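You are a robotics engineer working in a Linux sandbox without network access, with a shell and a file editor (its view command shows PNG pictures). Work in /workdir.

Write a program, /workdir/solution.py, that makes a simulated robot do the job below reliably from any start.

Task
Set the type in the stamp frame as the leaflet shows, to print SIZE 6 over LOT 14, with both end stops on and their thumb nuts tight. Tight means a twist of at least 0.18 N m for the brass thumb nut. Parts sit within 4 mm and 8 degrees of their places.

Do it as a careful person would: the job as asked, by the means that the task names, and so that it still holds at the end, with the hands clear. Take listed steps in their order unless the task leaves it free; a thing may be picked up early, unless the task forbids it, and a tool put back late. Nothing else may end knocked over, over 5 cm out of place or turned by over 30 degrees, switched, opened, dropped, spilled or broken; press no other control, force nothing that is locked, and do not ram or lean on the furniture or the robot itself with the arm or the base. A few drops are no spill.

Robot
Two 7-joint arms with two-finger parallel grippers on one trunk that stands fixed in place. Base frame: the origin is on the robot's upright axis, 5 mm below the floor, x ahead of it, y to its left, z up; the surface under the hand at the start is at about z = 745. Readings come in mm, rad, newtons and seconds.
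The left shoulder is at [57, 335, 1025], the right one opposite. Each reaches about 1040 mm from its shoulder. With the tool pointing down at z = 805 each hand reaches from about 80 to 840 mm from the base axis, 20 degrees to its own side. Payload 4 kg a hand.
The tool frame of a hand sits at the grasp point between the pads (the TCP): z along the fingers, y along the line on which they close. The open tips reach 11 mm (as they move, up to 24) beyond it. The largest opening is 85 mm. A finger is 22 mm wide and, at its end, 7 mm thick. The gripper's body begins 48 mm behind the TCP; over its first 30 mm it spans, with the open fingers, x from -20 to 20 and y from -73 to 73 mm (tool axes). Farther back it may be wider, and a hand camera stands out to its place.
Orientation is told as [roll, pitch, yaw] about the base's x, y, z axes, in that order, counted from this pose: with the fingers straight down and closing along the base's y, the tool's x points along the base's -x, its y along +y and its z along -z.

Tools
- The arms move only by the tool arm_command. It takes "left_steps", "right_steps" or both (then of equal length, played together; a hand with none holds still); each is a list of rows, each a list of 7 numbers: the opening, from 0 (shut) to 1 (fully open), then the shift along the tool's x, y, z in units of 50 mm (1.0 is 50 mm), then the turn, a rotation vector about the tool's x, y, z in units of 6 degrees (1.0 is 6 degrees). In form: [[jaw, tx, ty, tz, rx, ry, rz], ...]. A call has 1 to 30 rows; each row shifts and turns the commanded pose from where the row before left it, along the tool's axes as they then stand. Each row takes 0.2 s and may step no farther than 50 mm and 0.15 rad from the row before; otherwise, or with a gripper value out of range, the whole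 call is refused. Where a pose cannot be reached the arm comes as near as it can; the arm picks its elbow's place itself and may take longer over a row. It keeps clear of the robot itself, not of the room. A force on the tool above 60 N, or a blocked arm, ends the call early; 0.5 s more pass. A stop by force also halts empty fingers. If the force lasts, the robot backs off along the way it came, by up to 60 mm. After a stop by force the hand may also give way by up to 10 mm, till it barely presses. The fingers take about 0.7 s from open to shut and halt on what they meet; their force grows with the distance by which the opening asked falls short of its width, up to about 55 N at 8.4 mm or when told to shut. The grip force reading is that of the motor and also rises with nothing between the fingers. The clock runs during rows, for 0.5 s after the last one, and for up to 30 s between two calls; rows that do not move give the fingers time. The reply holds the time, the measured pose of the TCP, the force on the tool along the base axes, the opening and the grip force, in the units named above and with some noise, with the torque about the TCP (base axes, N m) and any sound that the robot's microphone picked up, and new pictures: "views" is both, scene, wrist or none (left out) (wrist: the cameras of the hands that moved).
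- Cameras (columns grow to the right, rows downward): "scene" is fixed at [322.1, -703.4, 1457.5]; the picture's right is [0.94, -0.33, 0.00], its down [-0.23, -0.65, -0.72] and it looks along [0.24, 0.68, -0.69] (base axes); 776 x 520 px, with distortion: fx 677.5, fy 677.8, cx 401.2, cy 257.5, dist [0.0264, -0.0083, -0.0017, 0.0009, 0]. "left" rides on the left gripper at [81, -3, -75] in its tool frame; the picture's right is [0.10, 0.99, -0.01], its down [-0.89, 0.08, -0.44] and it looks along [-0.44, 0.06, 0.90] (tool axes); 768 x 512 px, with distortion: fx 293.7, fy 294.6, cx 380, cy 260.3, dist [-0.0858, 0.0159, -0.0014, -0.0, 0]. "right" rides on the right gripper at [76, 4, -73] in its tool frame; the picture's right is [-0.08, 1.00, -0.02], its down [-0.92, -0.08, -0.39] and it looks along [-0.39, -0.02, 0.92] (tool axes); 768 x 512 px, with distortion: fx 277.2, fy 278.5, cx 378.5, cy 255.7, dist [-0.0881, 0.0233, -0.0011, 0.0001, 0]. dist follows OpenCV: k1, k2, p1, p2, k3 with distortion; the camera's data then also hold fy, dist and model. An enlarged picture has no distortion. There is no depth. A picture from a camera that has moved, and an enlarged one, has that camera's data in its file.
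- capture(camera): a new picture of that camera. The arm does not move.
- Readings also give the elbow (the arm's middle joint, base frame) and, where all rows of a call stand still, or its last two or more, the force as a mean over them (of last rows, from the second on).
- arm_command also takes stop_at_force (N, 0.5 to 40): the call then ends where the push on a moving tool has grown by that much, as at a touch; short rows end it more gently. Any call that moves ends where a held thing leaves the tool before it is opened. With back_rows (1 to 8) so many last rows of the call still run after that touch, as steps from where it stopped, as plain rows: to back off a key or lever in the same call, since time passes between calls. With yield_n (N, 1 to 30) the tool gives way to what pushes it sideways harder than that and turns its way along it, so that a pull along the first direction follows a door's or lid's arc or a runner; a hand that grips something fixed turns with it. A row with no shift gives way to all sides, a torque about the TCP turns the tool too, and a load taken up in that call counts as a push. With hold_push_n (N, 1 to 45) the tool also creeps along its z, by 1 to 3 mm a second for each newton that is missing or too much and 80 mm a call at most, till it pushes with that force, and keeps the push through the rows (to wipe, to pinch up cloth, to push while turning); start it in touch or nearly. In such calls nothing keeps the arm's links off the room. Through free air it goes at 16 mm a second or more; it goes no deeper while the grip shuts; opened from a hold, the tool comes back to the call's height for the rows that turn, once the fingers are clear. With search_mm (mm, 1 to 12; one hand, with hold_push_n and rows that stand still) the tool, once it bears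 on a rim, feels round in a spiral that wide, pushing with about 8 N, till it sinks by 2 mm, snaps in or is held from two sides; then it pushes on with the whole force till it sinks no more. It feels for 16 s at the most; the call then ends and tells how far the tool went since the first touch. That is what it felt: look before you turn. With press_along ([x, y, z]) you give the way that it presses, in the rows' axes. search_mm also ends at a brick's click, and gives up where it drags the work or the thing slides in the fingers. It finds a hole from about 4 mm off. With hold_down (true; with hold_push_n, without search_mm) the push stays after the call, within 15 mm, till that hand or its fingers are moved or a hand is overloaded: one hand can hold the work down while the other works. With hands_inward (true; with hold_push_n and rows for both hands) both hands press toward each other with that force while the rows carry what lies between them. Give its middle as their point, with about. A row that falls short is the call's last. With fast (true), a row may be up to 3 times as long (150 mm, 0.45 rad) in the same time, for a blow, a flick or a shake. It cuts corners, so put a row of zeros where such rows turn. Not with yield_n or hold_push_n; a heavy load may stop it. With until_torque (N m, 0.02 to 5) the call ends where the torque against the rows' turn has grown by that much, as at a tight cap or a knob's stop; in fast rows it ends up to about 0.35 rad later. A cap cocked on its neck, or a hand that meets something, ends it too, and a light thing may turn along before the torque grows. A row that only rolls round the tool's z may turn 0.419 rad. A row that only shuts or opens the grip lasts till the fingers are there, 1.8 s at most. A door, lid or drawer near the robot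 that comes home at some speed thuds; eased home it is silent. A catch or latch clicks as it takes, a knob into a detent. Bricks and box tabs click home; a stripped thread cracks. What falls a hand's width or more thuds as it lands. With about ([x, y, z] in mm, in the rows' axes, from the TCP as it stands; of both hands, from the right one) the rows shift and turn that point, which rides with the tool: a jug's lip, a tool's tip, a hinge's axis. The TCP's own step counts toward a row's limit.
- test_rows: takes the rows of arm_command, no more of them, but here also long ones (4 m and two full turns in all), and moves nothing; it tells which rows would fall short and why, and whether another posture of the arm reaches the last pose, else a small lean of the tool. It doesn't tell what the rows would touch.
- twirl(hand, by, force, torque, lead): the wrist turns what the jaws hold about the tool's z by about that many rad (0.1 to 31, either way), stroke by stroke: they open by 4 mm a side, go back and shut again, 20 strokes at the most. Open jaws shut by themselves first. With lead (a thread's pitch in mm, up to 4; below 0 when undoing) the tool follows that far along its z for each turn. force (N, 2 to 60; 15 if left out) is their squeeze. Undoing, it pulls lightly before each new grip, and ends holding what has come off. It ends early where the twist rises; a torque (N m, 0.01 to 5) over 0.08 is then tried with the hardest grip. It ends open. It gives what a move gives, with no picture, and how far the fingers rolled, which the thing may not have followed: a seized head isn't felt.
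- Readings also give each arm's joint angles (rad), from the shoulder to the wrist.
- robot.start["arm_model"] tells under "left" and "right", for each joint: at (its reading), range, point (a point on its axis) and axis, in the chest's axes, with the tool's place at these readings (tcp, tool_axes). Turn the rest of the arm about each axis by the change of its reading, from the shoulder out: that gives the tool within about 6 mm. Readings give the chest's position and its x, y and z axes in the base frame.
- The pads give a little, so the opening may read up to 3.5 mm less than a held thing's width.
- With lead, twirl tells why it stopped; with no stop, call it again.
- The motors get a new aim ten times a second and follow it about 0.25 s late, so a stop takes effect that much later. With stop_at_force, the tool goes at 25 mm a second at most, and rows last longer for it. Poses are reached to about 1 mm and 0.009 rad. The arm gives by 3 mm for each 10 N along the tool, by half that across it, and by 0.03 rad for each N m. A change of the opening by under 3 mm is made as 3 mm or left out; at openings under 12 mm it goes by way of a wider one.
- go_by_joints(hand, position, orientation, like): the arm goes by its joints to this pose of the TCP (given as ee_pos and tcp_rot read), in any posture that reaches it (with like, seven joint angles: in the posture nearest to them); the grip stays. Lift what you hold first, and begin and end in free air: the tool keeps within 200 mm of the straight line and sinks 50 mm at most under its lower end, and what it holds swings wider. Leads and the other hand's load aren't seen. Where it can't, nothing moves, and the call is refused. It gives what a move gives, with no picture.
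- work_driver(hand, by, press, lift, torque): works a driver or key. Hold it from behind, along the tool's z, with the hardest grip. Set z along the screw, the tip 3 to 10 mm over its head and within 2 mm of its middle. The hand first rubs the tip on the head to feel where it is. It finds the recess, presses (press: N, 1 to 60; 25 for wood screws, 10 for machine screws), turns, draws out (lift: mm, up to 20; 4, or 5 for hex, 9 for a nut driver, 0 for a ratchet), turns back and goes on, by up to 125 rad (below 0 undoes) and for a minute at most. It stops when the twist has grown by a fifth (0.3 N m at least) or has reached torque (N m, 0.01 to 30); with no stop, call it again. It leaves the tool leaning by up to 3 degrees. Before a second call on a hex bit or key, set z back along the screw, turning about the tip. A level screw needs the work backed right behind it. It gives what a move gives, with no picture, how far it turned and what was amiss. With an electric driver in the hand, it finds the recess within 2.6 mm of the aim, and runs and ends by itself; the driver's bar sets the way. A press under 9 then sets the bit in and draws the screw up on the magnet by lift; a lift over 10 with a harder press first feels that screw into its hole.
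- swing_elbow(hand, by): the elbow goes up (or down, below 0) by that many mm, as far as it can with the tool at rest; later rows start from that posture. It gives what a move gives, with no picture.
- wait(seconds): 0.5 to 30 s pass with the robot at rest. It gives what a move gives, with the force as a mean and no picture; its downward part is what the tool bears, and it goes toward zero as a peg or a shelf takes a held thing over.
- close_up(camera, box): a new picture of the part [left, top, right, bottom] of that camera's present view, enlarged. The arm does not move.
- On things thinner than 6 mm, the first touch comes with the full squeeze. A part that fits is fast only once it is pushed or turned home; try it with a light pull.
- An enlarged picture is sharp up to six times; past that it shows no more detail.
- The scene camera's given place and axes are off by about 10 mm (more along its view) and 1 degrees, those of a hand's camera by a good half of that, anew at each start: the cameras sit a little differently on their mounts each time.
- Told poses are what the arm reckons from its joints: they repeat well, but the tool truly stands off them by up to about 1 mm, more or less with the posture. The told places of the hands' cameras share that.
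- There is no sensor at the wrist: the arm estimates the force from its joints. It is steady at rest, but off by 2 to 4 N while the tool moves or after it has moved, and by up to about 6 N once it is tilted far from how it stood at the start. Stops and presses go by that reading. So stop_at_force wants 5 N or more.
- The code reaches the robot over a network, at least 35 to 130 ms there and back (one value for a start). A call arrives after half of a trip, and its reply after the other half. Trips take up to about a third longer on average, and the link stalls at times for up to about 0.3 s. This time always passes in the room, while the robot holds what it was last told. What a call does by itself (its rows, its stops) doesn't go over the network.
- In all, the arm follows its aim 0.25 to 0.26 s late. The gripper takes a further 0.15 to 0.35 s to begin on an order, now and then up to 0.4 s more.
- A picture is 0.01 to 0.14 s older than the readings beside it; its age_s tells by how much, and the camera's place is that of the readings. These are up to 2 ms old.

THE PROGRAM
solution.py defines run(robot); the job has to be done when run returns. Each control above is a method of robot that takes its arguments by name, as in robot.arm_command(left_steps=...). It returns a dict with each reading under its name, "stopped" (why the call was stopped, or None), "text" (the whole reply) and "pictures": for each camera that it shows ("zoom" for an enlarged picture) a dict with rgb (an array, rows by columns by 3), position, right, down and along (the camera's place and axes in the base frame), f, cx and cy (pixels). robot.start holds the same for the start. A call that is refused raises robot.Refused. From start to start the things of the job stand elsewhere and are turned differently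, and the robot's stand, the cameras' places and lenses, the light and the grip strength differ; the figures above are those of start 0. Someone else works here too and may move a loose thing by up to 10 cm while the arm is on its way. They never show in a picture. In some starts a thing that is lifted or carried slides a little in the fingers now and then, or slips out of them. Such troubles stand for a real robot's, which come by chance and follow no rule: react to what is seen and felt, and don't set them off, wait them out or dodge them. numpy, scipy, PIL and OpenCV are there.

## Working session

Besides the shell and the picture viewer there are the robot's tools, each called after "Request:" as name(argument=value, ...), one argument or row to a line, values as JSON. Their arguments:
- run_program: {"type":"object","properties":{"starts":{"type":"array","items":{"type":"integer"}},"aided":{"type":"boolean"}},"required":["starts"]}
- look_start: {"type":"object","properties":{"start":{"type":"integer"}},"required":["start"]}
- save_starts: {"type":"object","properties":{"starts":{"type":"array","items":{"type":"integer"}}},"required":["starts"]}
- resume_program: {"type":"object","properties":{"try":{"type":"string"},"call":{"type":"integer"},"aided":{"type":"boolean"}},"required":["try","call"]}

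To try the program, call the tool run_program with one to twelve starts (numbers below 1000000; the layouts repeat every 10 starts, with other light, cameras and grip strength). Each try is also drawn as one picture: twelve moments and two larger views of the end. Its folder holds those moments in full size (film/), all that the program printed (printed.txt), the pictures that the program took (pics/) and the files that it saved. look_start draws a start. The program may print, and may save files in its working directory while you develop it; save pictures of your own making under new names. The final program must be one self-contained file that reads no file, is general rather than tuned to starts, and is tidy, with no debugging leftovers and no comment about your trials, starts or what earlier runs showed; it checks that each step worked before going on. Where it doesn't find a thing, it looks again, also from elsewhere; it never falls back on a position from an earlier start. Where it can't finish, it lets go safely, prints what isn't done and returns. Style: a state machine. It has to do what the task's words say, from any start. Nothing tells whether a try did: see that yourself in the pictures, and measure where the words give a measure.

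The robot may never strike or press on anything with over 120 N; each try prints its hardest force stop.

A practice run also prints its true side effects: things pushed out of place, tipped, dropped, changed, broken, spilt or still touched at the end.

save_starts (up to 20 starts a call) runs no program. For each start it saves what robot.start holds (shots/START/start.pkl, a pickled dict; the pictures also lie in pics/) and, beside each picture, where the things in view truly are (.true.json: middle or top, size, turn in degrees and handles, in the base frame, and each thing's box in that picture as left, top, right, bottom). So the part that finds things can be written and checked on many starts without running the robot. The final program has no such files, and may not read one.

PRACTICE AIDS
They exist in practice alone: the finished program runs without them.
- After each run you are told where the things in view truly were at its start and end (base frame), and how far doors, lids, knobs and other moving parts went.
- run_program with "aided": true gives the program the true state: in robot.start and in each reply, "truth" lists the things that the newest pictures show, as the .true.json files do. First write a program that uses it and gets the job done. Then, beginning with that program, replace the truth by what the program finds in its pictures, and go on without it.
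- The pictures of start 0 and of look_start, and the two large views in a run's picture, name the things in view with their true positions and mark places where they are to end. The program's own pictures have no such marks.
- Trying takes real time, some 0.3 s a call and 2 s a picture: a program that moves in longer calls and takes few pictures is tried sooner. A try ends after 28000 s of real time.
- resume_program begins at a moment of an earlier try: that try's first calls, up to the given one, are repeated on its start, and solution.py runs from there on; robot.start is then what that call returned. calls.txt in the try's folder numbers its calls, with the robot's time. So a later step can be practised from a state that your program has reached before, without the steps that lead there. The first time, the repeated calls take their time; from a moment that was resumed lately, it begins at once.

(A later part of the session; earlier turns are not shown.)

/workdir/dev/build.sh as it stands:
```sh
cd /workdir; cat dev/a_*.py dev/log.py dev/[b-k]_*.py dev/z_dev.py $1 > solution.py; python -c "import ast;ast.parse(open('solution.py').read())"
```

```bash
cd /workdir && cat dev/d_shape.py dev/e_fit.py
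```

```text
# ---------------------------------------------------------------- shapes (mm, at scale 1)

def arc(cx, cy, rx, ry, start=0, end=360):
    t = np.radians(np.linspace(start, end, 21))
    return np.c_[cx + rx * np.cos(t), cy + ry * np.sin(t)]


TYPE_LENGTH, TYPE_HEIGHT, RELIEF, STROKE_RADIUS, CAP = 32.0, 21.5, 2.5, 1.85, 11.15
# Width of each block and the strokes of its mirrored character.
TYPE = {
    "S": (20.0, [arc(0, CAP / 2, 6.15, CAP / 2, 153, -90), arc(0, -CAP / 2, 6.15, CAP / 2, 90, 333)]),
    "I": (11.0, [[(0, CAP), (0, -CAP)]]),
    "Z": (21.5, [[(6.85, CAP), (-6.85, CAP), (6.85, -CAP), (-6.85, -CAP)]]),
    "E": (18.4, [[(-5.45, CAP), (5.45, CAP), (5.45, -CAP), (-5.45, -CAP)], [(5.45, 0), (-3.3, 0)]]),
    "6": (23.1, [arc(0, -4.45, 7.63, 6.68), arc(-3.65, -4.45, 11.28, 15.6, 0, 90)]),
    "L": (17.0, [[(4.65, CAP), (4.65, -CAP), (-4.65, -CAP)]]),
    "O": (26.1, [arc(0, 0, 9.2, CAP)]),
    "T": (22.2, [[(-7.2, CAP), (7.2, CAP)], [(0, CAP), (0, -CAP)]]),
    "1": (14.5, [[(-2.8, -CAP), (-2.8, CAP), (2.8, 5.2)]]),
    "4": (24.5, [[(-4.2, -CAP), (-4.2, CAP), (8.4, -4.5), (-8.4, -4.5)]]),
}
SPACERS = {"wide spacer": 24.0, "narrow spacer": 13.7}
SPACER_HEIGHT = 20.0
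STOP, STOP_SIZE, STOP_HOLE = "end stop", (31.2, 32.0, 20.0), 3.7
NUT, NUT_RADIUS, NUT_HEIGHT, NUT_HOLE, NUT_CHAMFER = "thumb nut", 12.15, 12.0, 4.0, 0.8
HUB_RADIUS, HUB_HEIGHT = 7.2, 3.0
# The frame's x runs from the studs to the end wall, its y away from the label.
FRAME_HALF = (88.0, 60.0)
FLOOR, RAIL_TOP, CHAMFER, END_WALL = 15.0, 23.9, 1.2, 76.0
CHANNEL_Y, CHANNEL_HALF = 31.0, 16.4
STUD_X, STUD_RADIUS, STUD_TOP = -60.0, 3.0, 49.0
# Each channel's type from the end wall on, in the order of the leaflet's steps.
LINES = [(CHANNEL_Y, ["S", "I", "Z", "E", "wide spacer", "6"]),
         (-CHANNEL_Y, ["L", "O", "T", "narrow spacer", "1", "4"])]

HALF_TURNS = [np.eye(3)] + [turn(np.pi * axis) for axis in (Z, X, Y)]


def ring(count):
    angles = np.arange(count) * 2 * np.pi / count
    return np.c_[np.cos(angles), np.sin(angles), 0 * angles]


def spaced(a, b, pitch):
    """Points about `pitch` apart along a line, clear of its ends."""
    count = max(2, round(np.linalg.norm(np.subtract(b, a)) / pitch))
    return np.linspace(a, b, 2 * count + 1)[1::2]


def from_strokes(points, strokes):
    """Vectors to the points from the nearest place on the strokes."""
    a = np.concatenate([np.array(s, float)[:-1] for s in strokes])
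    along = np.concatenate([np.diff(s, axis=0) for s in strokes])
    offsets = points[:, None, :2] - a
    offsets -= np.clip((offsets * along).sum(2) / (along ** 2).sum(1), 0, 1)[..., None] * along
    nearest = offsets[np.arange(len(points)), np.linalg.norm(offsets, axis=2).argmin(1)]
    return np.c_[nearest, np.zeros(len(points))]


class Shape:
    """What a thing looks like: edge points, skin points and the boxes that it fills.

    An edge lies between two faces and is rounded by `radius`. It counts in full as an
    outline, by `crease` where both faces show, and only while `facing` faces the camera.
    """

    def __init__(self, name, material, half, symmetries, scale):
        self.name, self.material, self.symmetries, self.scale = name, material, symmetries, scale
        self.half = np.multiply(half, scale)
        self.edges, self.skin, self.boxes = np.zeros((0, 17)), np.zeros((0, 7)), []

    def add_edges(self, points, first, second, radius=0.0, crease=0.5, facing=(0, 0, 0)):
        columns = np.broadcast_arrays(points * self.scale, unit(np.cross(first, second)), first, second, facing)
        extra = np.tile([radius * self.scale, crease], (len(points), 1))
        self.edges = np.r_[self.edges, np.hstack([*columns, extra])]

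    def add_skin(self, points, normals, dark=False):
        rows = np.c_[points * self.scale, normals + 0 * points, dark + np.zeros(len(points))]
        self.skin = np.r_[self.skin, rows]

    def add_box(self, low, high):
        low, high = np.multiply(low, self.scale), np.multiply(high, self.scale)
        self.boxes.append(((low + high) / 2, abs(high - low) / 2))

    def add_cuboid(self, half, radius, marking=None):
        """`marking` gives the distance of a face's points from its dark marks (negative inside)."""
        for a, b, c in ((X, Y, Z), (Y, Z, X), (Z, X, Y)):
            for first, second in itertools.product((b, -b), (c, -c)):
                middle, length = (first + second) * (half - radius), a * (half - 1)
                self.add_edges(spaced(middle - length, middle + length, 4.0), first, second, radius)
            for normal in (a, -a):
                pitch = 2.0 if marking and a is Z else 4.0
                rows, columns = (spaced(-d * (half - 0.5), d * (half - 0.5), pitch) for d in (b, c))
                points = (rows[:, None] + columns + normal * half).reshape(-1, 3)
                clear = marking(points, normal) if marking and a is Z else np.ones(len(points))
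                keep = abs(clear) > 0.5
                self.add_skin(points[keep], normal, clear[keep] < 0)

    def seen_from(self, eye):
        """Edge points, tangents, outward directions and weights for an eye in the shape's axes."""
        points, tangents, first, second, facing = np.split(self.edges[:, :15], 5, axis=1)
        radius, crease = self.edges[:, 15:].T
        sight = unit(eye - points)
        shows_first, shows_second = (sight * first).sum(1) > 0, (sight * second).sum(1) > 0
        both = shows_first & shows_second
        outward = unit(np.cross(tangents, sight))
        outward *= np.sign((outward * (first + second)).sum(1))[:, None]
        weights = np.where(both, crease, shows_first | shows_second)
        weights *= (sight * facing).sum(1) >= 0.15 * facing.any(1)
        points = points + radius[:, None] * np.where(both[:, None], unit(first + second), outward)
        outward *= (~both & ~facing.any(1))[:, None]
        keep = weights > 0
        return points[keep], tangents[keep], outward[keep], weights[keep]

    def solids(self, T):
        return [(T @ pose(centre), half) for centre, half in self.boxes]

    def angle_between(self, first, second):
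        """The angle between two rotations, as far as the shape's looks tell them apart."""
        if self.name == NUT:
            return np.arccos(np.clip(first[:, 2] @ second[:, 2], -1, 1))
        return np.arccos(np.clip((max(np.sum(first @ S * second) for S in self.symmetries) - 1) / 2, -1, 1))

    def face(self, direction):
        """The normal of the face that looks most nearly in a direction, both in the shape's own axes."""
        axis = abs(direction).argmax()
        return unit(direction * ((1, 1, 0) if self.name == NUT and axis < 2 else np.eye(3)[axis]))

    def extent(self, direction):
        """How far the shape reaches from its origin in a direction given in its own axes."""
        if self.name == NUT:
            return self.half[0] * np.hypot(*direction[:2]) + self.half[2] * abs(direction[2])
        return max(centre @ direction + half @ abs(direction) for centre, half in self.boxes)

    def bottom(self, T):
        return T[2, 3] - self.extent(-T[2, :3])

    def surface(self):
        return np.concatenate([box_surface(centre - half, centre + half, 5.0) for centre, half in self.boxes])


def type_shape(name, scale):
    width, strokes = TYPE[name]
    half = np.array([width, TYPE_LENGTH, TYPE_HEIGHT]) / 2
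    shape = Shape(name, "wood", half, HALF_TURNS[:2 if name in "SIZO" else 1], scale)

    def marking(points, normal):
        return np.linalg.norm(from_strokes(points, strokes), axis=1) - STROKE_RADIUS * normal[2]

    shape.add_cuboid(half, 0.8, marking)
    shape.skin[shape.skin[:, 6] > 0, 2] += 0.8 * RELIEF * scale
    grid = np.mgrid[-14:14:0.5, -16:16:0.5, 0:1].reshape(3, -1).T
    away = from_strokes(grid, strokes)
    near = abs(np.linalg.norm(away, axis=1) - STROKE_RADIUS - 0.9) < 0.3
    outward = unit(away[near])
    outline = grid[near] - away[near] + STROKE_RADIUS * outward + half * Z
    thinned = np.unique(np.round(outline / 2.5), axis=0, return_index=True)[1]
    shape.add_edges(outline[thinned], outward[thinned], -Z, crease=0, facing=Z)
    shape.add_edges(outline[thinned] + RELIEF * Z, outward[thinned], Z, crease=0, facing=Z)
    shape.add_box(-half, half + RELIEF * Z)
    return shape


def spacer_shape(name, scale):
    half = np.array([SPACERS[name], TYPE_LENGTH, SPACER_HEIGHT]) / 2
    shape = Shape(name, "red", half, HALF_TURNS, scale)
    shape.add_cuboid(half, 0.8)
    shape.add_box(-half, half)
    return shape


def stop_shape(scale):
    half = np.array(STOP_SIZE) / 2
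    shape = Shape(STOP, "black", half, HALF_TURNS, scale)
    shape.add_cuboid(half, 0.4, lambda points, normal: np.hypot(*points.T[:2]) - STOP_HOLE)
    for normal in (Z, -Z):
        shape.add_edges(ring(16) * STOP_HOLE + normal * half, -ring(16), normal, crease=1, facing=normal)
    shape.add_box(-half, half)
    return shape


def nut_shape(scale):
    """A twelve-sided head, taken as round, with a hub under it."""
    half = np.array([NUT_RADIUS, NUT_RADIUS, NUT_HEIGHT / 2])
    shape = Shape(NUT, "brass", half, [turn(yaw * Z) for yaw in np.radians(range(0, 360, 30))], scale)
    top, shoulder, rim = half * Z, (HUB_HEIGHT - half) * Z, ring(28)
    for normal, face in ((Z, top), (-Z, shoulder)):
        slant = unit(rim + normal)
        shape.add_edges(rim * (NUT_RADIUS - NUT_CHAMFER) + face, slant, normal, crease=1)
        shape.add_edges(rim * NUT_RADIUS + face - NUT_CHAMFER * normal, rim, slant, crease=0)
        shape.add_edges(ring(12) * NUT_HOLE + normal * half, -ring(12), normal, crease=1, facing=normal)
        shape.add_skin(ring(6) * 1.5 + normal * half, normal, dark=True)
        shape.add_skin(ring(20) * 5.3 + normal * half, normal)
        shape.add_skin(ring(20) * 9.5 + face, normal)
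    hub = rim * (HUB_RADIUS - NUT_CHAMFER) + NUT_CHAMFER * Z - top
    shape.add_edges(hub, rim, -Z, NUT_CHAMFER, crease=0.7, facing=unit(0.6 * rim - Z))
    for level in (-0.1, 0.6):
        shape.add_skin(ring(20) * NUT_RADIUS + level * top, ring(20))
    shape.add_box(-half, half)
    return shape


@functools.lru_cache
def frame_shape(scale):
    length, width = FRAME_HALF
    shape = Shape("frame", "steel", (length, width, RAIL_TOP), HALF_TURNS[:1], scale)

    def line(a, b, first, second, pitch=6.0, **options):
        shape.add_edges(spaced(a, b, pitch), first, second, **{"crease": 1, **options})

    for side in (1, -1):
        middle = side * CHANNEL_Y
        for y, normal in ((middle + CHANNEL_HALF, -Y), (middle - CHANNEL_HALF, Y), (side * width, side * Y)):
            ends, slant = np.array([(-length, y, RAIL_TOP), (END_WALL, y, RAIL_TOP)]), unit(normal + Z)
            line(*(ends - CHAMFER * normal), Z, slant)
            line(*(ends - CHAMFER * Z), normal, slant, 12.0, facing=unit(2 * normal + Z))
            if abs(y) < width:
                line(*(ends - (RAIL_TOP - FLOOR) * Z), Z, normal, 12.0, facing=normal)
        across = np.array([(0, middle - 15, 0), (0, middle + 15, 0)])
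        line(*(across + (END_WALL, 0, FLOOR)), Z, -X, 4.0, facing=-X)
        line(*(across + (0.5 - length, 0, FLOOR - 0.5)), Z, -X, 4.0, radius=0.5)
        line(*(across + (END_WALL + 0.6, 0, RAIL_TOP - 0.6)), Z, -X, 4.0, radius=0.6)
        stud = np.array([STUD_X, middle, 0.0])
        for first, second in zip(ring(4), np.roll(ring(4), 1, 0)):
            line(stud + (FLOOR + 2) * Z, stud + (STUD_TOP - 2) * Z, first, second, 3.0,
                 radius=STUD_RADIUS, crease=0)
        shape.add_edges(stud + ring(8) * 1.9 + STUD_TOP * Z, ring(8), Z, crease=1)
        shape.add_box(stud - STUD_RADIUS * (X + Y), stud + (STUD_RADIUS, STUD_RADIUS, STUD_TOP))
        shape.add_box((-length, middle + side * CHANNEL_HALF, 0), (length, side * width, RAIL_TOP))
    line((length - 0.6, -width, RAIL_TOP - 0.6), (length - 0.6, width, RAIL_TOP - 0.6), Z, X, 4.0, radius=0.6)
    line((-length, -13, RAIL_TOP), (-length, 13, RAIL_TOP), Z, -X, 4.0)
    shape.add_box((-length, CHANNEL_HALF - CHANNEL_Y, 0), (length, CHANNEL_Y - CHANNEL_HALF, RAIL_TOP))
    shape.add_box((END_WALL, -width, 0), (length, width, RAIL_TOP))
    shape.add_box((-length, -width, 0), (length, width, FLOOR))
    return shape


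# ---------------------------------------------------------------- the hand's own shape

def tip_depth(opening):
    """How far the fingertips reach beyond the TCP."""
    return np.sqrt(57.5 ** 2 - (opening / 2 - 5.5) ** 2) - 33.0


def finger_pieces(opening):
    """Corner points, in the tool's axes, of convex pieces that cover the palm and fingers."""
    y, z = opening / 2, tip_depth(opening)
    pieces = [corners((-11, y, z - 38), (11, y + 7.5, z)),
              corners((-7.5, y + 7, z - 40), (7.5, y + 13.5, z - 6.5)),
              np.r_[corners((-14, y + 1, z - 52), (14, y + 33, z - 37)),
                    corners((-20, y - 8, z - 66), (20, y + 30, z - 56)),
                    corners((-20, 6, -80), (20, 73, -75))]]
    return [corners((-20, -25, -80), (20, 25, -48)), *pieces, *(piece * (1, -1, 1) for piece in pieces)]


@functools.lru_cache
def hand_boxes(width, opening):
    """Boxes round the hand's half at y > 0 as it shuts from the opening to the width, and their margins."""
    y, z = opening / 2, tip_depth(width)
    boxes = np.array([(-11, width / 2, z - 38, 11, y + 7.5, z, 0),
                      (-7.5, y, z - 40, 7.5, y + 13.5, z - 6.5, 0),
                      (-18, y - 8, z - 66, 18, y + 33, z - 37, 2),
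                      (-20, -70, -80, 20, 70, -42, 4),
                      (-42, -45, -340, 42, 45, -76, 6),
                      (-56, -18, -126, 0, 18, -85, 6),
                      (0, -24, -120, 108, 24, -72, 6),
                      (0, -45, -176, 83, 45, -138, 6)])
    outline = np.array([corners(box[:3], box[3:6]) for box in boxes])
    return boxes[:, None, :3], boxes[:, None, 3:6], boxes[:, 6], np.hstack([outline, outline * (1, -1, 1)])


def height_over(table, tool, width, opening):
    """The room between the hand and the table."""
    _, _, margins, outline = hand_boxes(width, opening)
    return (apply(tool, outline)[..., 2].min(1) - table - 1 - 2 * margins).min()


def clearances(points, tool, width, opening):
    """The room between the hand and each of the points that are near it."""
    low, high, margins, _ = hand_boxes(width, opening)
    local = (points - tool[:3, 3]) @ tool[:3, :3]
    local[:, 1] = abs(local[:, 1])
    local = local[(local[:, 1] < 95) & (local[:, 2] < 45) & (abs(local[:, 0]) < np.where(local[:, 2] < -45, 135, 42))]
    return (np.maximum(low - local, local - high).max(2) - margins[:, None]).min(0)


# ---------------------------------------------------------------- fitting shapes to pictures

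def hidden(points, eye, solids, margin):
    """Which points lie behind one of the boxes, grown by the margin, seen from the eye."""
    blocked = np.zeros(len(points), bool)
    for T, half in solids:
        start = (points - T[:3, 3]) @ T[:3, :3]
        way = (eye - points) @ T[:3, :3] + 1e-9
        core = half + margin
        enter, leave = (-np.sign(way) * core - start) / way, (np.sign(way) * core - start) / way
        blocked |= np.maximum(enter.max(1), 0) < np.minimum(leave.min(1), 1)
    return blocked


def edge_equations(shape, T, view, reach, solids):
    """Rows for least squares: derivatives (shift, turn, stretch), misses, strengths, weights."""
    local, tangents, _, weights = shape.seen_from(apply(inverse(T), view.eye))
    points = apply(T, local)
    own = shape.solids(T) if len(shape.boxes) > 1 else []
    keep = view.shows(points) & ~hidden(points, view.eye, [*solids, *own], -1.0)
    if keep.sum() < 8:
        return np.zeros((0, 12))
    local, points = local[keep], points[keep]
    found, normals, strengths = find_edges(view, points, tangents[keep] @ T[:3, :3].T, reach)
    pixels = view.project(points)
    slopes = ((view.project(points[:, None] + 0.1 * T[:3, :3].T) - pixels[:, None]) * normals[:, None]).sum(2) / 0.1
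    return np.c_[slopes, np.cross(local, slopes) / 100, slopes * local / 100,
                 ((pixels - found) * normals).sum(1), strengths, weights[keep]]


FREE = np.eye(9)[:6]
LEVEL = np.eye(9)[[0, 1, 2, 5]]
UNTIED = np.zeros((0, 9))


def solve_edges(rows, basis, tolerance, ties=UNTIED, moved=np.zeros(9)):
    """Robust least-squares step within the span of `basis`; `ties` pull back what has moved."""
    slopes, misses, springs = rows[:, :9] @ basis.T, rows[:, 9], basis @ ties.T
    step = np.zeros(len(basis))
    stiffness = np.diag(basis ** 2 @ np.repeat([0.2, 0.005, 0.005], 3)) + springs @ springs.T
    for width in np.geomspace(3 * tolerance, tolerance, 6):
        weighted = slopes.T * rows[:, 10] * rows[:, 11] / (1 + ((misses + slopes @ step) / width) ** 2) ** 2
        step = -np.linalg.solve(weighted @ slopes + stiffness, weighted @ misses + springs @ ties @ moved)
    return step @ basis


def sliding(T, shifts, axis):
    """Basis for a thing at T that shifts along the given directions and turns about one axis."""
    basis = np.zeros((len(shifts) + 1, 9))
    basis[:-1, :3], basis[-1, 3:6] = np.array(shifts) @ T[:3, :3], axis @ T[:3, :3]
    return basis


def fit(shape, T, views, reaches=(3, 2, 1.5, 1, 1), basis=FREE, solids=(), ties=UNTIED):
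    """Draw a shape onto the edges in the views; gives its pose and the share of edges met."""
    share, moved = 0.0, np.zeros(9)
    for reach in reaches if views else ():
        rows = np.concatenate([edge_equations(shape, T, view, reach, solids) for view in views])
        if len(rows) < 12:
            return T, 0.0
        step = solve_edges(rows, basis, 0.5 * reach, ties, moved)
        T, moved = T @ nudge(step), moved + step
        misses = rows[:, 9] + rows[:, :9] @ step
        met = rows[:, 10] / (1 + (misses / 0.7) ** 2)
        share = min(np.average(met, weights=rows[:, 11] * (0.15 + rows[:, axis] ** 2)) for axis in (0, 1))
    return T, share


def stretch(shape, T, views, axes, solids=()):
    """By what fraction the thing is larger than its shape along each of the given axis groups."""
    basis = np.r_[LEVEL, np.c_[np.zeros((len(axes), 6)), axes]]
    rows = np.concatenate([edge_equations(shape, T, view, 1.5, solids) for view in views])
    return solve_edges(rows, basis, 0.5)[6:] / 100


def levelled(T):
    """The nearest pose in which a thing lies flat on one of its faces."""
    axis = T[:3, abs(T[2, :3]).argmax()]
    return pose(T[:3, 3], turn(swing(axis * np.sign(axis[2]), Z)) @ T[:3, :3])


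def fit_resting(shape, T, views, solids=()):
    """Fit a thing that lies flat, unless a tilted pose suits the views clearly better."""
    tilted, tilted_share = fit(shape, T, views, (3, 2.5, 2, 1.5, 1.5, 1), FREE, solids)
    flat = levelled(tilted)
    flat, flat_share = fit(shape, flat, views, (2, 1.5, 1), sliding(flat, (X, Y, Z), Z), solids)
    if tilted_share > flat_share + 0.03 and gap(flat, tilted)[1] > 0.08:
        return tilted, tilted_share
    return flat, flat_share


def soft_step(value, edge, width):
    return 0.5 + 0.5 * np.tanh((value - edge) / width)


def colour_match(material, tone):
    """How well a face's colour suits a material, from 0 to 1."""
    redness, blueness = tone[0] - tone[1], tone[2] - tone[1]
    red = soft_step(redness + 0.4 * blueness, 0.28, 0.08)
    if material == "red":
        return red
    glare = soft_step(tone[1], 5.45, 0.06)
    if material == "black":
        return (1 - glare) * soft_step(abs(redness) + abs(blueness), 0.3, -0.1)
    if material == "wood":
        return max(glare, (1 - red) * soft_step(redness - blueness, 0.03, 0.08) * soft_step(blueness, -0.55, 0.15))
    return max(glare, (1 - red) * soft_step(blueness, -0.2, -0.12))


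def likeness(shape, T, views, solids=(), strict=False):
    """How well colours and dark marks suit the shape, from 0 to 1; if `strict`, one stray mark counts a lot."""
    points, normals, dark = apply(T, shape.skin[:, :3]), shape.skin[:, 3:6], shape.skin[:, 6] > 0
    faces = np.round(normals) @ (1, 3, 9)
    colours, blanks, characters = [(0, 1e-3)], [(1, 1e-3)], [(0.85, 10)]
    for view in views:
        frontal = (unit(view.eye - points) @ T[:3, :3] * normals).sum(1)
        shown = (frontal > 0.3) & view.shows(points) & ~hidden(points, view.eye, solids, 1.0)
        if (shown & dark).any():
            sights = unit(points - view.eye) * np.linalg.norm(T[:3, 3] - view.eye)
            shown &= dark | (KDTree(sights[shown & dark]).query(sights)[0] > 1.7)
        tones = sample(view.tone, view.project(points))
        for face in np.unique(faces[shown]):
            on = shown & (faces == face)
            if (on & ~dark).sum() < 6:
                continue
            weight, plain = frontal[on].sum(), tones[on & ~dark]
            colours.append((colour_match(shape.material, np.percentile(plain, 65, axis=0)), weight))
            if shape.name in TYPE and (on & dark).sum() >= 6:
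                characters.append((np.corrcoef(tones[on, 1] + 1e-4 * dark[on], ~dark[on])[0, 1], weight))
            else:
                stains = soft_step(np.percentile(plain[:, 1], 80) - plain[:, 1], 0.45, 0.15)
                blanks.append((1 - stains.mean() * (2 if shape.name in TYPE else 0.7), weight))
    if strict:
        blanks.append((min(blanks)[0], 0.4 * sum(weight for _, weight in blanks)))
    return np.prod([max(np.average(values, weights=weights), 0)
                    for values, weights in (zip(*scores) for scores in (colours, blanks, characters))])


def true_way_round(shape, T, zoom):
    """Tell from an enlarged view which sides of a stop are the longer ones, or where a nut's hub is."""
    if shape.name == STOP:
        longer = stretch(shape, fit(shape, T, [zoom], (1.5, 1), LEVEL)[0], [zoom], [(1, -1, 0)])[0]
        LOG('  way',round(longer,3))
        return T @ pose(rotation=turn(np.pi / 2 * Z)) if longer > 0.0125 and abs(T[2, 2]) > 0.7 else T
    ways = [T, T @ pose(HUB_HEIGHT * shape.scale * Z, HALF_TURNS[2])]
    shares = [fit(shape, way, [zoom], (2, 1, 0.6), sliding(way, (X, Y, Z), Z))[1]
              + 0.05 * (apply(inverse(way), zoom.eye)[2] < 0) for way in ways]
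    LOG('  way',np.round(shares,2),round(T[2,2],1))
    return ways[np.argmax(shares)]


def fit_held(shape, expected, closing, view):
    """Where a held thing sits, and how well the view shows it there.

    One view tells little of its distance, so it is taken to stay where it was,
    or to slide straight down, unless its edges clearly show otherwise.
    """
    level, options = unit(np.cross(closing, Z)), []
    for angle, aside, slide in itertools.product((0, 0.25, -0.25, 0.5, -0.5, 0.9, -0.9), (0, 6, -6), (0, 7)):
        T = pose(expected[:3, 3] - slide * Z + aside * level, turn(angle * closing) @ expected[:3, :3])
        ties = sliding(T, (level, Z), closing) * [[1.6], [0.1], [0.3]]
        T, share = fit(shape, T, [view], (4, 3, 2, 1.5, 1, 0.7), ties=ties)
        if angle or aside or gap(T, expected)[1] > 0.05:
            T, share = fit(shape, T, [view], (1.5, 1, 0.7), ties=0.4 * ties)
        score = share * min(2 * likeness(shape, T, [view]), 1)
        if score > min(0.64 + 0.03 * gap(T, expected)[0], 0.8) and not (angle or aside):
            return T, score
        options.append((T, score - np.dot(gap(T, expected), (0.004, 0.12)) - 0.05 * bool(angle or aside)))
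    return max(options, key=lambda option: option[1])
```

```bash
cd /workdir && cat dev/f_cal.py dev/g_relief.py dev/h_find.py dev/log.py; sh dev/build.sh
```

```text
# ---------------------------------------------------------------- calibrating a hand camera

def match_features(views):
    """Features seen twice: the two told camera poses and the two rays of each match."""
    sift = cv2.SIFT_create(1500, contrastThreshold=0.02, enable_precise_upscale=True)
    features, matches = [], []
    for view in views:
        keys, marks = sift.detectAndCompute(cv2.cvtColor(view.rgb, cv2.COLOR_RGB2GRAY), view.clear)
        if len(keys) > 10:
            features.append((view.told, view.local_rays([key.pt for key in keys]), marks))
    for (A, rays_a, marks_a), (B, rays_b, marks_b) in itertools.combinations(features, 2):
        matches += [(A, B, rays_a[best.queryIdx], rays_b[best.trainIdx])
                    for best, second in cv2.BFMatcher().knnMatch(marks_a, marks_b, k=2)
                    if best.distance < 0.8 * second.distance]
    return [np.array(column) for column in zip(*matches)]


def cross_rays(matches, mount):
    """For each match: by how much its rays miss each other, where they meet, and at what angle."""
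    A, B = matches[0] @ mount, matches[1] @ mount
    a, b = np.einsum("nij,nj->ni", A[:, :3, :3], matches[2]), np.einsum("nij,nj->ni", B[:, :3, :3], matches[3])
    normal, base = np.cross(a, b), B[:, :3, 3] - A[:, :3, 3]
    distance = (np.cross(base, b) * normal).sum(1) / (normal ** 2).sum(1)
    return (base * unit(normal)).sum(1), A[:, :3, 3] + a * distance[:, None], np.linalg.norm(normal, axis=1)


def pad_edges(opening):
    """Points and tangents of the pads' edges that the hand's camera sees, in the tool's axes."""
    y, z = opening / 2, tip_depth(opening) + 0.2
    lines = [((-5, y + 0.2, z), (5, y + 0.2, z)), ((-11, y + 0.2, z - 33), (-11, y + 0.2, z - 7)),
             ((11, y + 1.5, z - 33), (11, y + 1.5, z - 7)), ((11, y + 6.8, z - 33), (11, y + 6.8, z - 16))]
    points = np.concatenate([np.linspace(a, b, 8) for a, b in lines])
    tangents = np.repeat([unit(np.subtract(b, a)) for a, b in lines], 8, 0)
    return np.r_[points, points * (1, -1, 1)], np.r_[tangents, tangents]


def calibrate(pictures, tools, opening):
    """A hand camera's true mounting and colour cast, and the points in the room that it saw.

    Features matched between the pictures give the mounting roughly; the pads, whose place
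    in the tool is known, sharpen it, and their grey sides give the colour cast.
    """
    views = [View(picture) for picture in pictures]
    for view, tool in zip(views, tools):
        view.mask_fingers(tool, opening, margin=10.0)
    matches = match_features(views)
    misses, points, _ = cross_rays(matches, np.eye(4))
    likely = (abs(misses) < 30) & (abs(points - (650, 0, 880)) < (500, 800, 200)).all(1)
    matches = [column[likely] for column in matches]
    x = np.zeros(6)
    for tolerance in (4, 1.5, 0.5):
        x = optimize.least_squares(lambda x: cross_rays(matches, nudge(x))[0], x,
                                   loss="cauchy", f_scale=tolerance).x
    misses = cross_rays(matches, nudge(x))[0]
    matches = [column[abs(misses) < 2] for column in matches]

    fingers = View({**pictures[0], "rgb": np.mean([view.rgb for view in views], 0)})
    told = np.array([inverse(tool) @ view.told for view, tool in zip(views, tools)])
    fingers.told = pose(told[:, :3, 3].mean(0), Rotation.from_matrix(told[:, :3, :3]).mean().as_matrix())
    edges, tangents = pad_edges(opening)

    def residuals(x, found, normals, strengths):
        fingers.set_mount(nudge(x))
        misses = cross_rays(matches, nudge(x))[0]
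        return np.r_[10 * misses / np.sqrt(len(misses) * (1 + (misses / 0.7) ** 2)),
                     2 * strengths * ((fingers.project(edges) - found) * normals).sum(1)]

    for reach in (3, 2, 1.5, 1, 1):
        fingers.set_mount(nudge(x))
        x = optimize.least_squares(residuals, x, args=find_edges(fingers, edges, tangents, reach),
                                   loss="cauchy", f_scale=reach / 2).x
    fingers.set_mount(nudge(x))
    grey = [(11, side * (opening / 2 + 4.2), z) for side in (1, -1) for z in range(-20, 0)]
    cast = np.median(sample(fingers.tone, fingers.project(grey)), 0)
    misses, points, angles = cross_rays(matches, nudge(x))
    return nudge(x), cast - cast[1], points[(abs(misses) < 1) & (angles > 0.2)]


# ---------------------------------------------------------------- searching several views at once

ROOM_LOW, ROOM_HIGH = (200.0, -600.0), (1040.0, 620.0)
TABLE_RANGE = (705.0, 780.0)


class Relief:
    """The edges on which several views agree, in a grid of cells over the table.

    Each cell holds a complex number: its size tells how many views show an edge
    there, its angle is twice that of the edge's normal.
    """

    def __init__(self, views, low, high, cell, faintest=0.1):
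        self.low, self.cell = np.array(low, float), np.array(cell, float)
        self.count = np.ceil((high - self.low) / self.cell).astype(int)
        x, y, levels = (self.low[i] + self.cell[i] * np.arange(self.count[i]) for i in range(3))
        ground = np.stack(np.broadcast_arrays(x[:, None], y, levels[0]), -1)
        total = np.zeros((len(levels), len(x), len(y), 3), np.float32)
        for view in views:
            tone = sample(view.tone, view.project(ground))
            slope = sum(part * cv2.Sobel(tone, -1, *order, scale=0.25) for part, order in ((1, (0, 1)), (1j, (1, 0))))
            edges = (slope ** 2).mean(2)
            edges /= abs(edges) + faintest ** 2
            steepness = unit(view.eye - ground)[..., 2]
            weight = ndimage.minimum_filter(view.shows(ground), 3) * steepness ** 2
            layer = (np.dstack([edges.real, edges.imag, np.ones(edges.shape)]) * weight[..., None]).astype(np.float32)
            row, column, _ = (view.eye - self.low) / self.cell
            for sums, z in zip(total, levels):
                k = (view.eye[2] - z) / (view.eye[2] - levels[0])
                sums += cv2.warpAffine(layer, np.array([[k, 0, (1 - k) * column], [0, k, (1 - k) * row]]),
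                                       (len(y), len(x)))
        self.edges = np.zeros(self.count, np.complex64)
        for level, sums in enumerate(total):
            mean = sums[..., :2] / (sums[..., 2:] + 0.4)
            mean -= cv2.GaussianBlur(mean, (0, 0), 5)
            self.edges[..., level] = mean[..., 0] + 1j * mean[..., 1]

    def erase(self, solids):
        """Forget the edges of the things that are known."""
        for T, half in solids:
            outline = (apply(T, corners(-half - 2, half + 2)) - self.low) / self.cell
            low, high = np.clip([outline.min(0), outline.max(0) + 1], 0, self.count).astype(int)
            cells = np.mgrid[tuple(map(slice, low, high))].reshape(3, -1).T
            inside = (abs(apply(inverse(T), self.low + self.cell * cells)) < half + 2).all(1)
            self.edges[tuple(cells[inside].T)] = 0

    def points(self):
        """The places where the views clearly agree on an edge."""
        strength = abs(self.edges)
        best = strength.max(2)
        cells = np.argwhere((best > 0.35) & ((strength > best[..., None] - 0.15).sum(2) <= 5))
        return self.low + self.cell * np.c_[cells, strength.argmax(2)[tuple(cells.T)]]

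    def spots(self, patterns, count):
        """The cells, seen from above, at which any of the patterns fits best."""
        top = np.take_along_axis(self.edges, abs(self.edges).argmax(2)[..., None], 2)[..., 0]
        size = [fft.next_fast_len(n + 30) for n in top.shape]
        spectrum, response = fft.fft2(top, size), np.zeros(size, np.float32)
        for cells, codes in patterns:
            kernel = np.zeros(size, np.complex64)
            kernel[-cells[:, 0], -cells[:, 1]] = codes
            response = np.maximum(response, fft.ifft2(spectrum * fft.fft2(kernel)).real)
        response = response[:len(top), :top.shape[1]]
        peaks = np.argwhere((response == ndimage.maximum_filter(response, 11)) & (response > 0.1))
        return peaks[np.argsort(-response[tuple(peaks.T)])[:count]]

    def search(self, options, count):
        """For each likely spot, the options (shape, rotation) as (score, shape, pose), best first."""
        patterns, tops = [], []
        for shape, rotation in options:
            points, tangents, _, weights = shape.seen_from(5000 * rotation[2])
            points, codes = points @ rotation.T, -weights * (tangents @ rotation.T @ (1, -1j, 0)) ** 2
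            tops.append(np.median(points[:, 2]) * Z)
            cells, first = np.unique(np.round((points - tops[-1]) / self.cell).astype(int), axis=0, return_index=True)
            patterns.append((cells, codes[first] / np.linalg.norm(codes[first])))
        cells, columns = np.unique(np.concatenate([p[0] for p in patterns]), axis=0, return_inverse=True)
        starts = np.cumsum([0] + [len(p[0]) for p in patterns])
        matrix = sparse.csr_matrix((np.concatenate([p[1] for p in patterns]), columns.ravel(), starts), dtype=np.complex64)
        margin = abs(cells).max(0) + (2, 2, 0)
        rankings = []
        for spot in self.spots(patterns[::2], count):
            places = np.mgrid[-2:3, -2:3, :self.count[2]].reshape(3, -1).T
            rows = [np.arange(a - m, b + m) for a, b, m in zip((*spot, 0), (*spot + 1, self.count[2]), margin)]
            inside = [(row >= 0) & (row < n) for row, n in zip(rows, self.count)]
            block = self.edges[np.ix_(*(row * ok for row, ok in zip(rows, inside)))] * np.einsum("i,j,k->ijk", *inside)
            strides = np.array([block[0].size, block.shape[2], 1])
            scores = (matrix @ block.ravel()[(cells @ strides)[:, None] + (places + margin) @ strides]).real
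            best = self.low + self.cell * (places[scores.argmax(1)] + (*spot, 0)) - tops
            rankings.append([(scores[i].max(), options[i][0], pose(best[i], options[i][1]))
                             for i in np.argsort(-scores.max(1))[:80]])
        return sorted(rankings, key=lambda ranking: -ranking[0][0])


def nearest_views(views, point, count):
    """The closest views that show the whole of a small thing at the point."""
    showing = [view for view in views if view.shows(point + 16 * ring(6)).sum() >= 5]
    distances = [np.linalg.norm(view.eye - point) for view in showing]
    return [showing[i] for rank, i in enumerate(np.argsort(distances)[:count])
            if rank < 3 or distances[i] < 1.5 * min(distances)]


def find_frame(views, scales):
    """The frame's pose, the share of its edges that the views show, and its scale."""
    low, high = np.add(TABLE_RANGE, RAIL_TOP)
    relief = Relief(views, (*ROOM_LOW, low), (*ROOM_HIGH, high), (2.5, 2.5, 3.0), 0.04)
    options = [(frame_shape(scale), turn(yaw * Z)) for yaw in np.radians(range(0, 180, 3)) for scale in scales]
    found = [(np.eye(4), 0.0, 1.0)]
    for (_, shape, guess), *_ in relief.search(options, 8)[:1]:
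        near = nearest_views(views, guess[:3, 3], 6)
        for flip, shift in itertools.product(HALF_TURNS[:2], (-11, -5, 0, 5, 11) if near else ()):
            T, scale = refine_frame(guess @ pose(shift * X, flip), shape.scale, near, len(scales) > 1)
            found.append((*fit(frame_shape(scale), T, near, (1.5,), LEVEL), scale))
    return max(found, key=lambda option: option[1])


def refine_frame(T, scale, views, rescale):
    for reaches in ((5, 3), (2,), (1.5,)):
        T, _ = fit(frame_shape(scale), T, views, reaches, LEVEL)
        if rescale:
            scale *= 1 + stretch(frame_shape(scale), T, views, [(1, 1, 1)])[0]
    return T, scale


def rotations(shape, tilts):
    """The ways in which a shape can look when tilted so and then turned about the vertical."""
    found = []
    for tilt, yaw in itertools.product(tilts, np.radians(range(0, 360, 10))):
        rotation = turn(yaw * Z) @ turn(tilt)
        if not any(shape.angle_between(rotation, other) < 0.1 for other in found):
            found.append(rotation)
    return found


UPRIGHT = [0 * X]
TOPPLED = [angle * axis for axis in (X, Y) for angle in (0.4, -0.4, np.pi / 2, -np.pi / 2, np.pi)]


def merit(shape, T, share, views, solids=()):
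    return min(share / 0.5, 1 + share / 10) * likeness(shape, T, views, solids)


def best_face(shape, T, views, solids, odds):
    """Of all the faces on which a thing may lie, the pose that suits the views best."""
    options, faces = [], []
    for rotation in sorted(Rotation.create_group("O").as_matrix(), key=np.trace, reverse=True):
        if all(shape.angle_between(rotation, other) > 0.1 for other in faces):
            faces.append(rotation)
    for start, rotation in itertools.product([T, levelled(T)][:1 + (abs(T[2, :3]).max() < 0.999)], faces):
        guess = start @ pose(rotation=rotation)
        guess[2, 3] += (abs(start[2, :3]) - abs(guess[2, :3])) @ shape.half
        guess, share = fit(shape, guess, views, (4, 3, 2, 1.5, 1), sliding(guess, (X, Y, Z), Z), solids)
        options.append((share * likeness(shape, guess, views, solids, True) * (odds(shape, guess) + 0.01), guess))
    LOG('  faces',shape.name,np.round([o[0] for o in options][:1]+sorted([o[0] for o in options][1:])[::-1][:2],2))
    return max(options, key=lambda option: option[0])[1]


def find_things(relief, views, shapes, odds, solids):
    """Poses for the shapes, or None where there is none; `odds` tells how likely a pose is at all."""
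    pool, found = [], [None] * len(shapes)

    def likely(shape, T):
        return all(gap(T, other)[0] > 11 for other in found if other is not None) and odds(shape, T)

    for tilts, tries, enough in ((UPRIGHT, 2, 0.8), (TOPPLED, 8, 0.55)):
        missing = dict.fromkeys(shape for shape, T in zip(shapes, found) if T is None)
        options = [(shape, rotation) for shape in missing for rotation in rotations(shape, tilts)]
        rankings = relief.search(options, 60) if options else []
        rankings = (ranking for ranking in rankings if any(likely(shape, T) for _, shape, T in ranking[:3]))
        for ranking in itertools.islice(rankings, len(missing) + 8):
            tried = []
            for _, shape, T in ranking:
                if len(tried) < tries and not any(shape is other and shape.angle_between(T[:3, :3], rotation) < 0.5
                                                  for other, rotation in tried):
                    tried.append((shape, T[:3, :3]))
                    near = nearest_views(views, T[:3, 3], 6)
                    if len(near) >= 2:
                        T, share = fit_resting(shape, T, near, solids)
                        pool.append((merit(shape, T, share, near, solids) * odds(shape, T), share, shape, T, near))
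        pool.sort(key=lambda option: -option[0] - 0.3 * option[1])
        for _, share, shape, T, near in pool:
            wanted = [i for i, other in enumerate(shapes) if other is shape and found[i] is None]
            if wanted and likely(shape, T) * merit(shape, T, share, near, solids) > enough:
                if shape.name in (*SPACERS, NUT) or (shape.name in TYPE and T[2, 2] < 0.7):
                    T = best_face(shape, T, near, solids, odds)
                found[wanted[0]], solids = T, solids + shape.solids(T)
    LOG('pool',[(p[2].name[:4],round(p[0],2),p[3][:3,3].round().astype(int),round(p[3][2,2],1)) for p in pool[:len(shapes)+4]],[T is not None for T in found])
    return found


import time as _time
np.set_printoptions(suppress=True, linewidth=250, legacy='1.25')
_LOGF=None; _T0=_time.time()
def LOG(*a,reply=None):
    global _LOGF
    if _LOGF is None: _LOGF=open('log.txt','w',buffering=1)
    if reply is not None:
        a=(*a,{k:v for k,v in reply.items() if v is not None and not k.startswith(('left','right','chest','truth','text','pictures'))})
    print('%4d #%d'%(_time.time()-_T0,_N[0]),*a,file=_LOGF)
```

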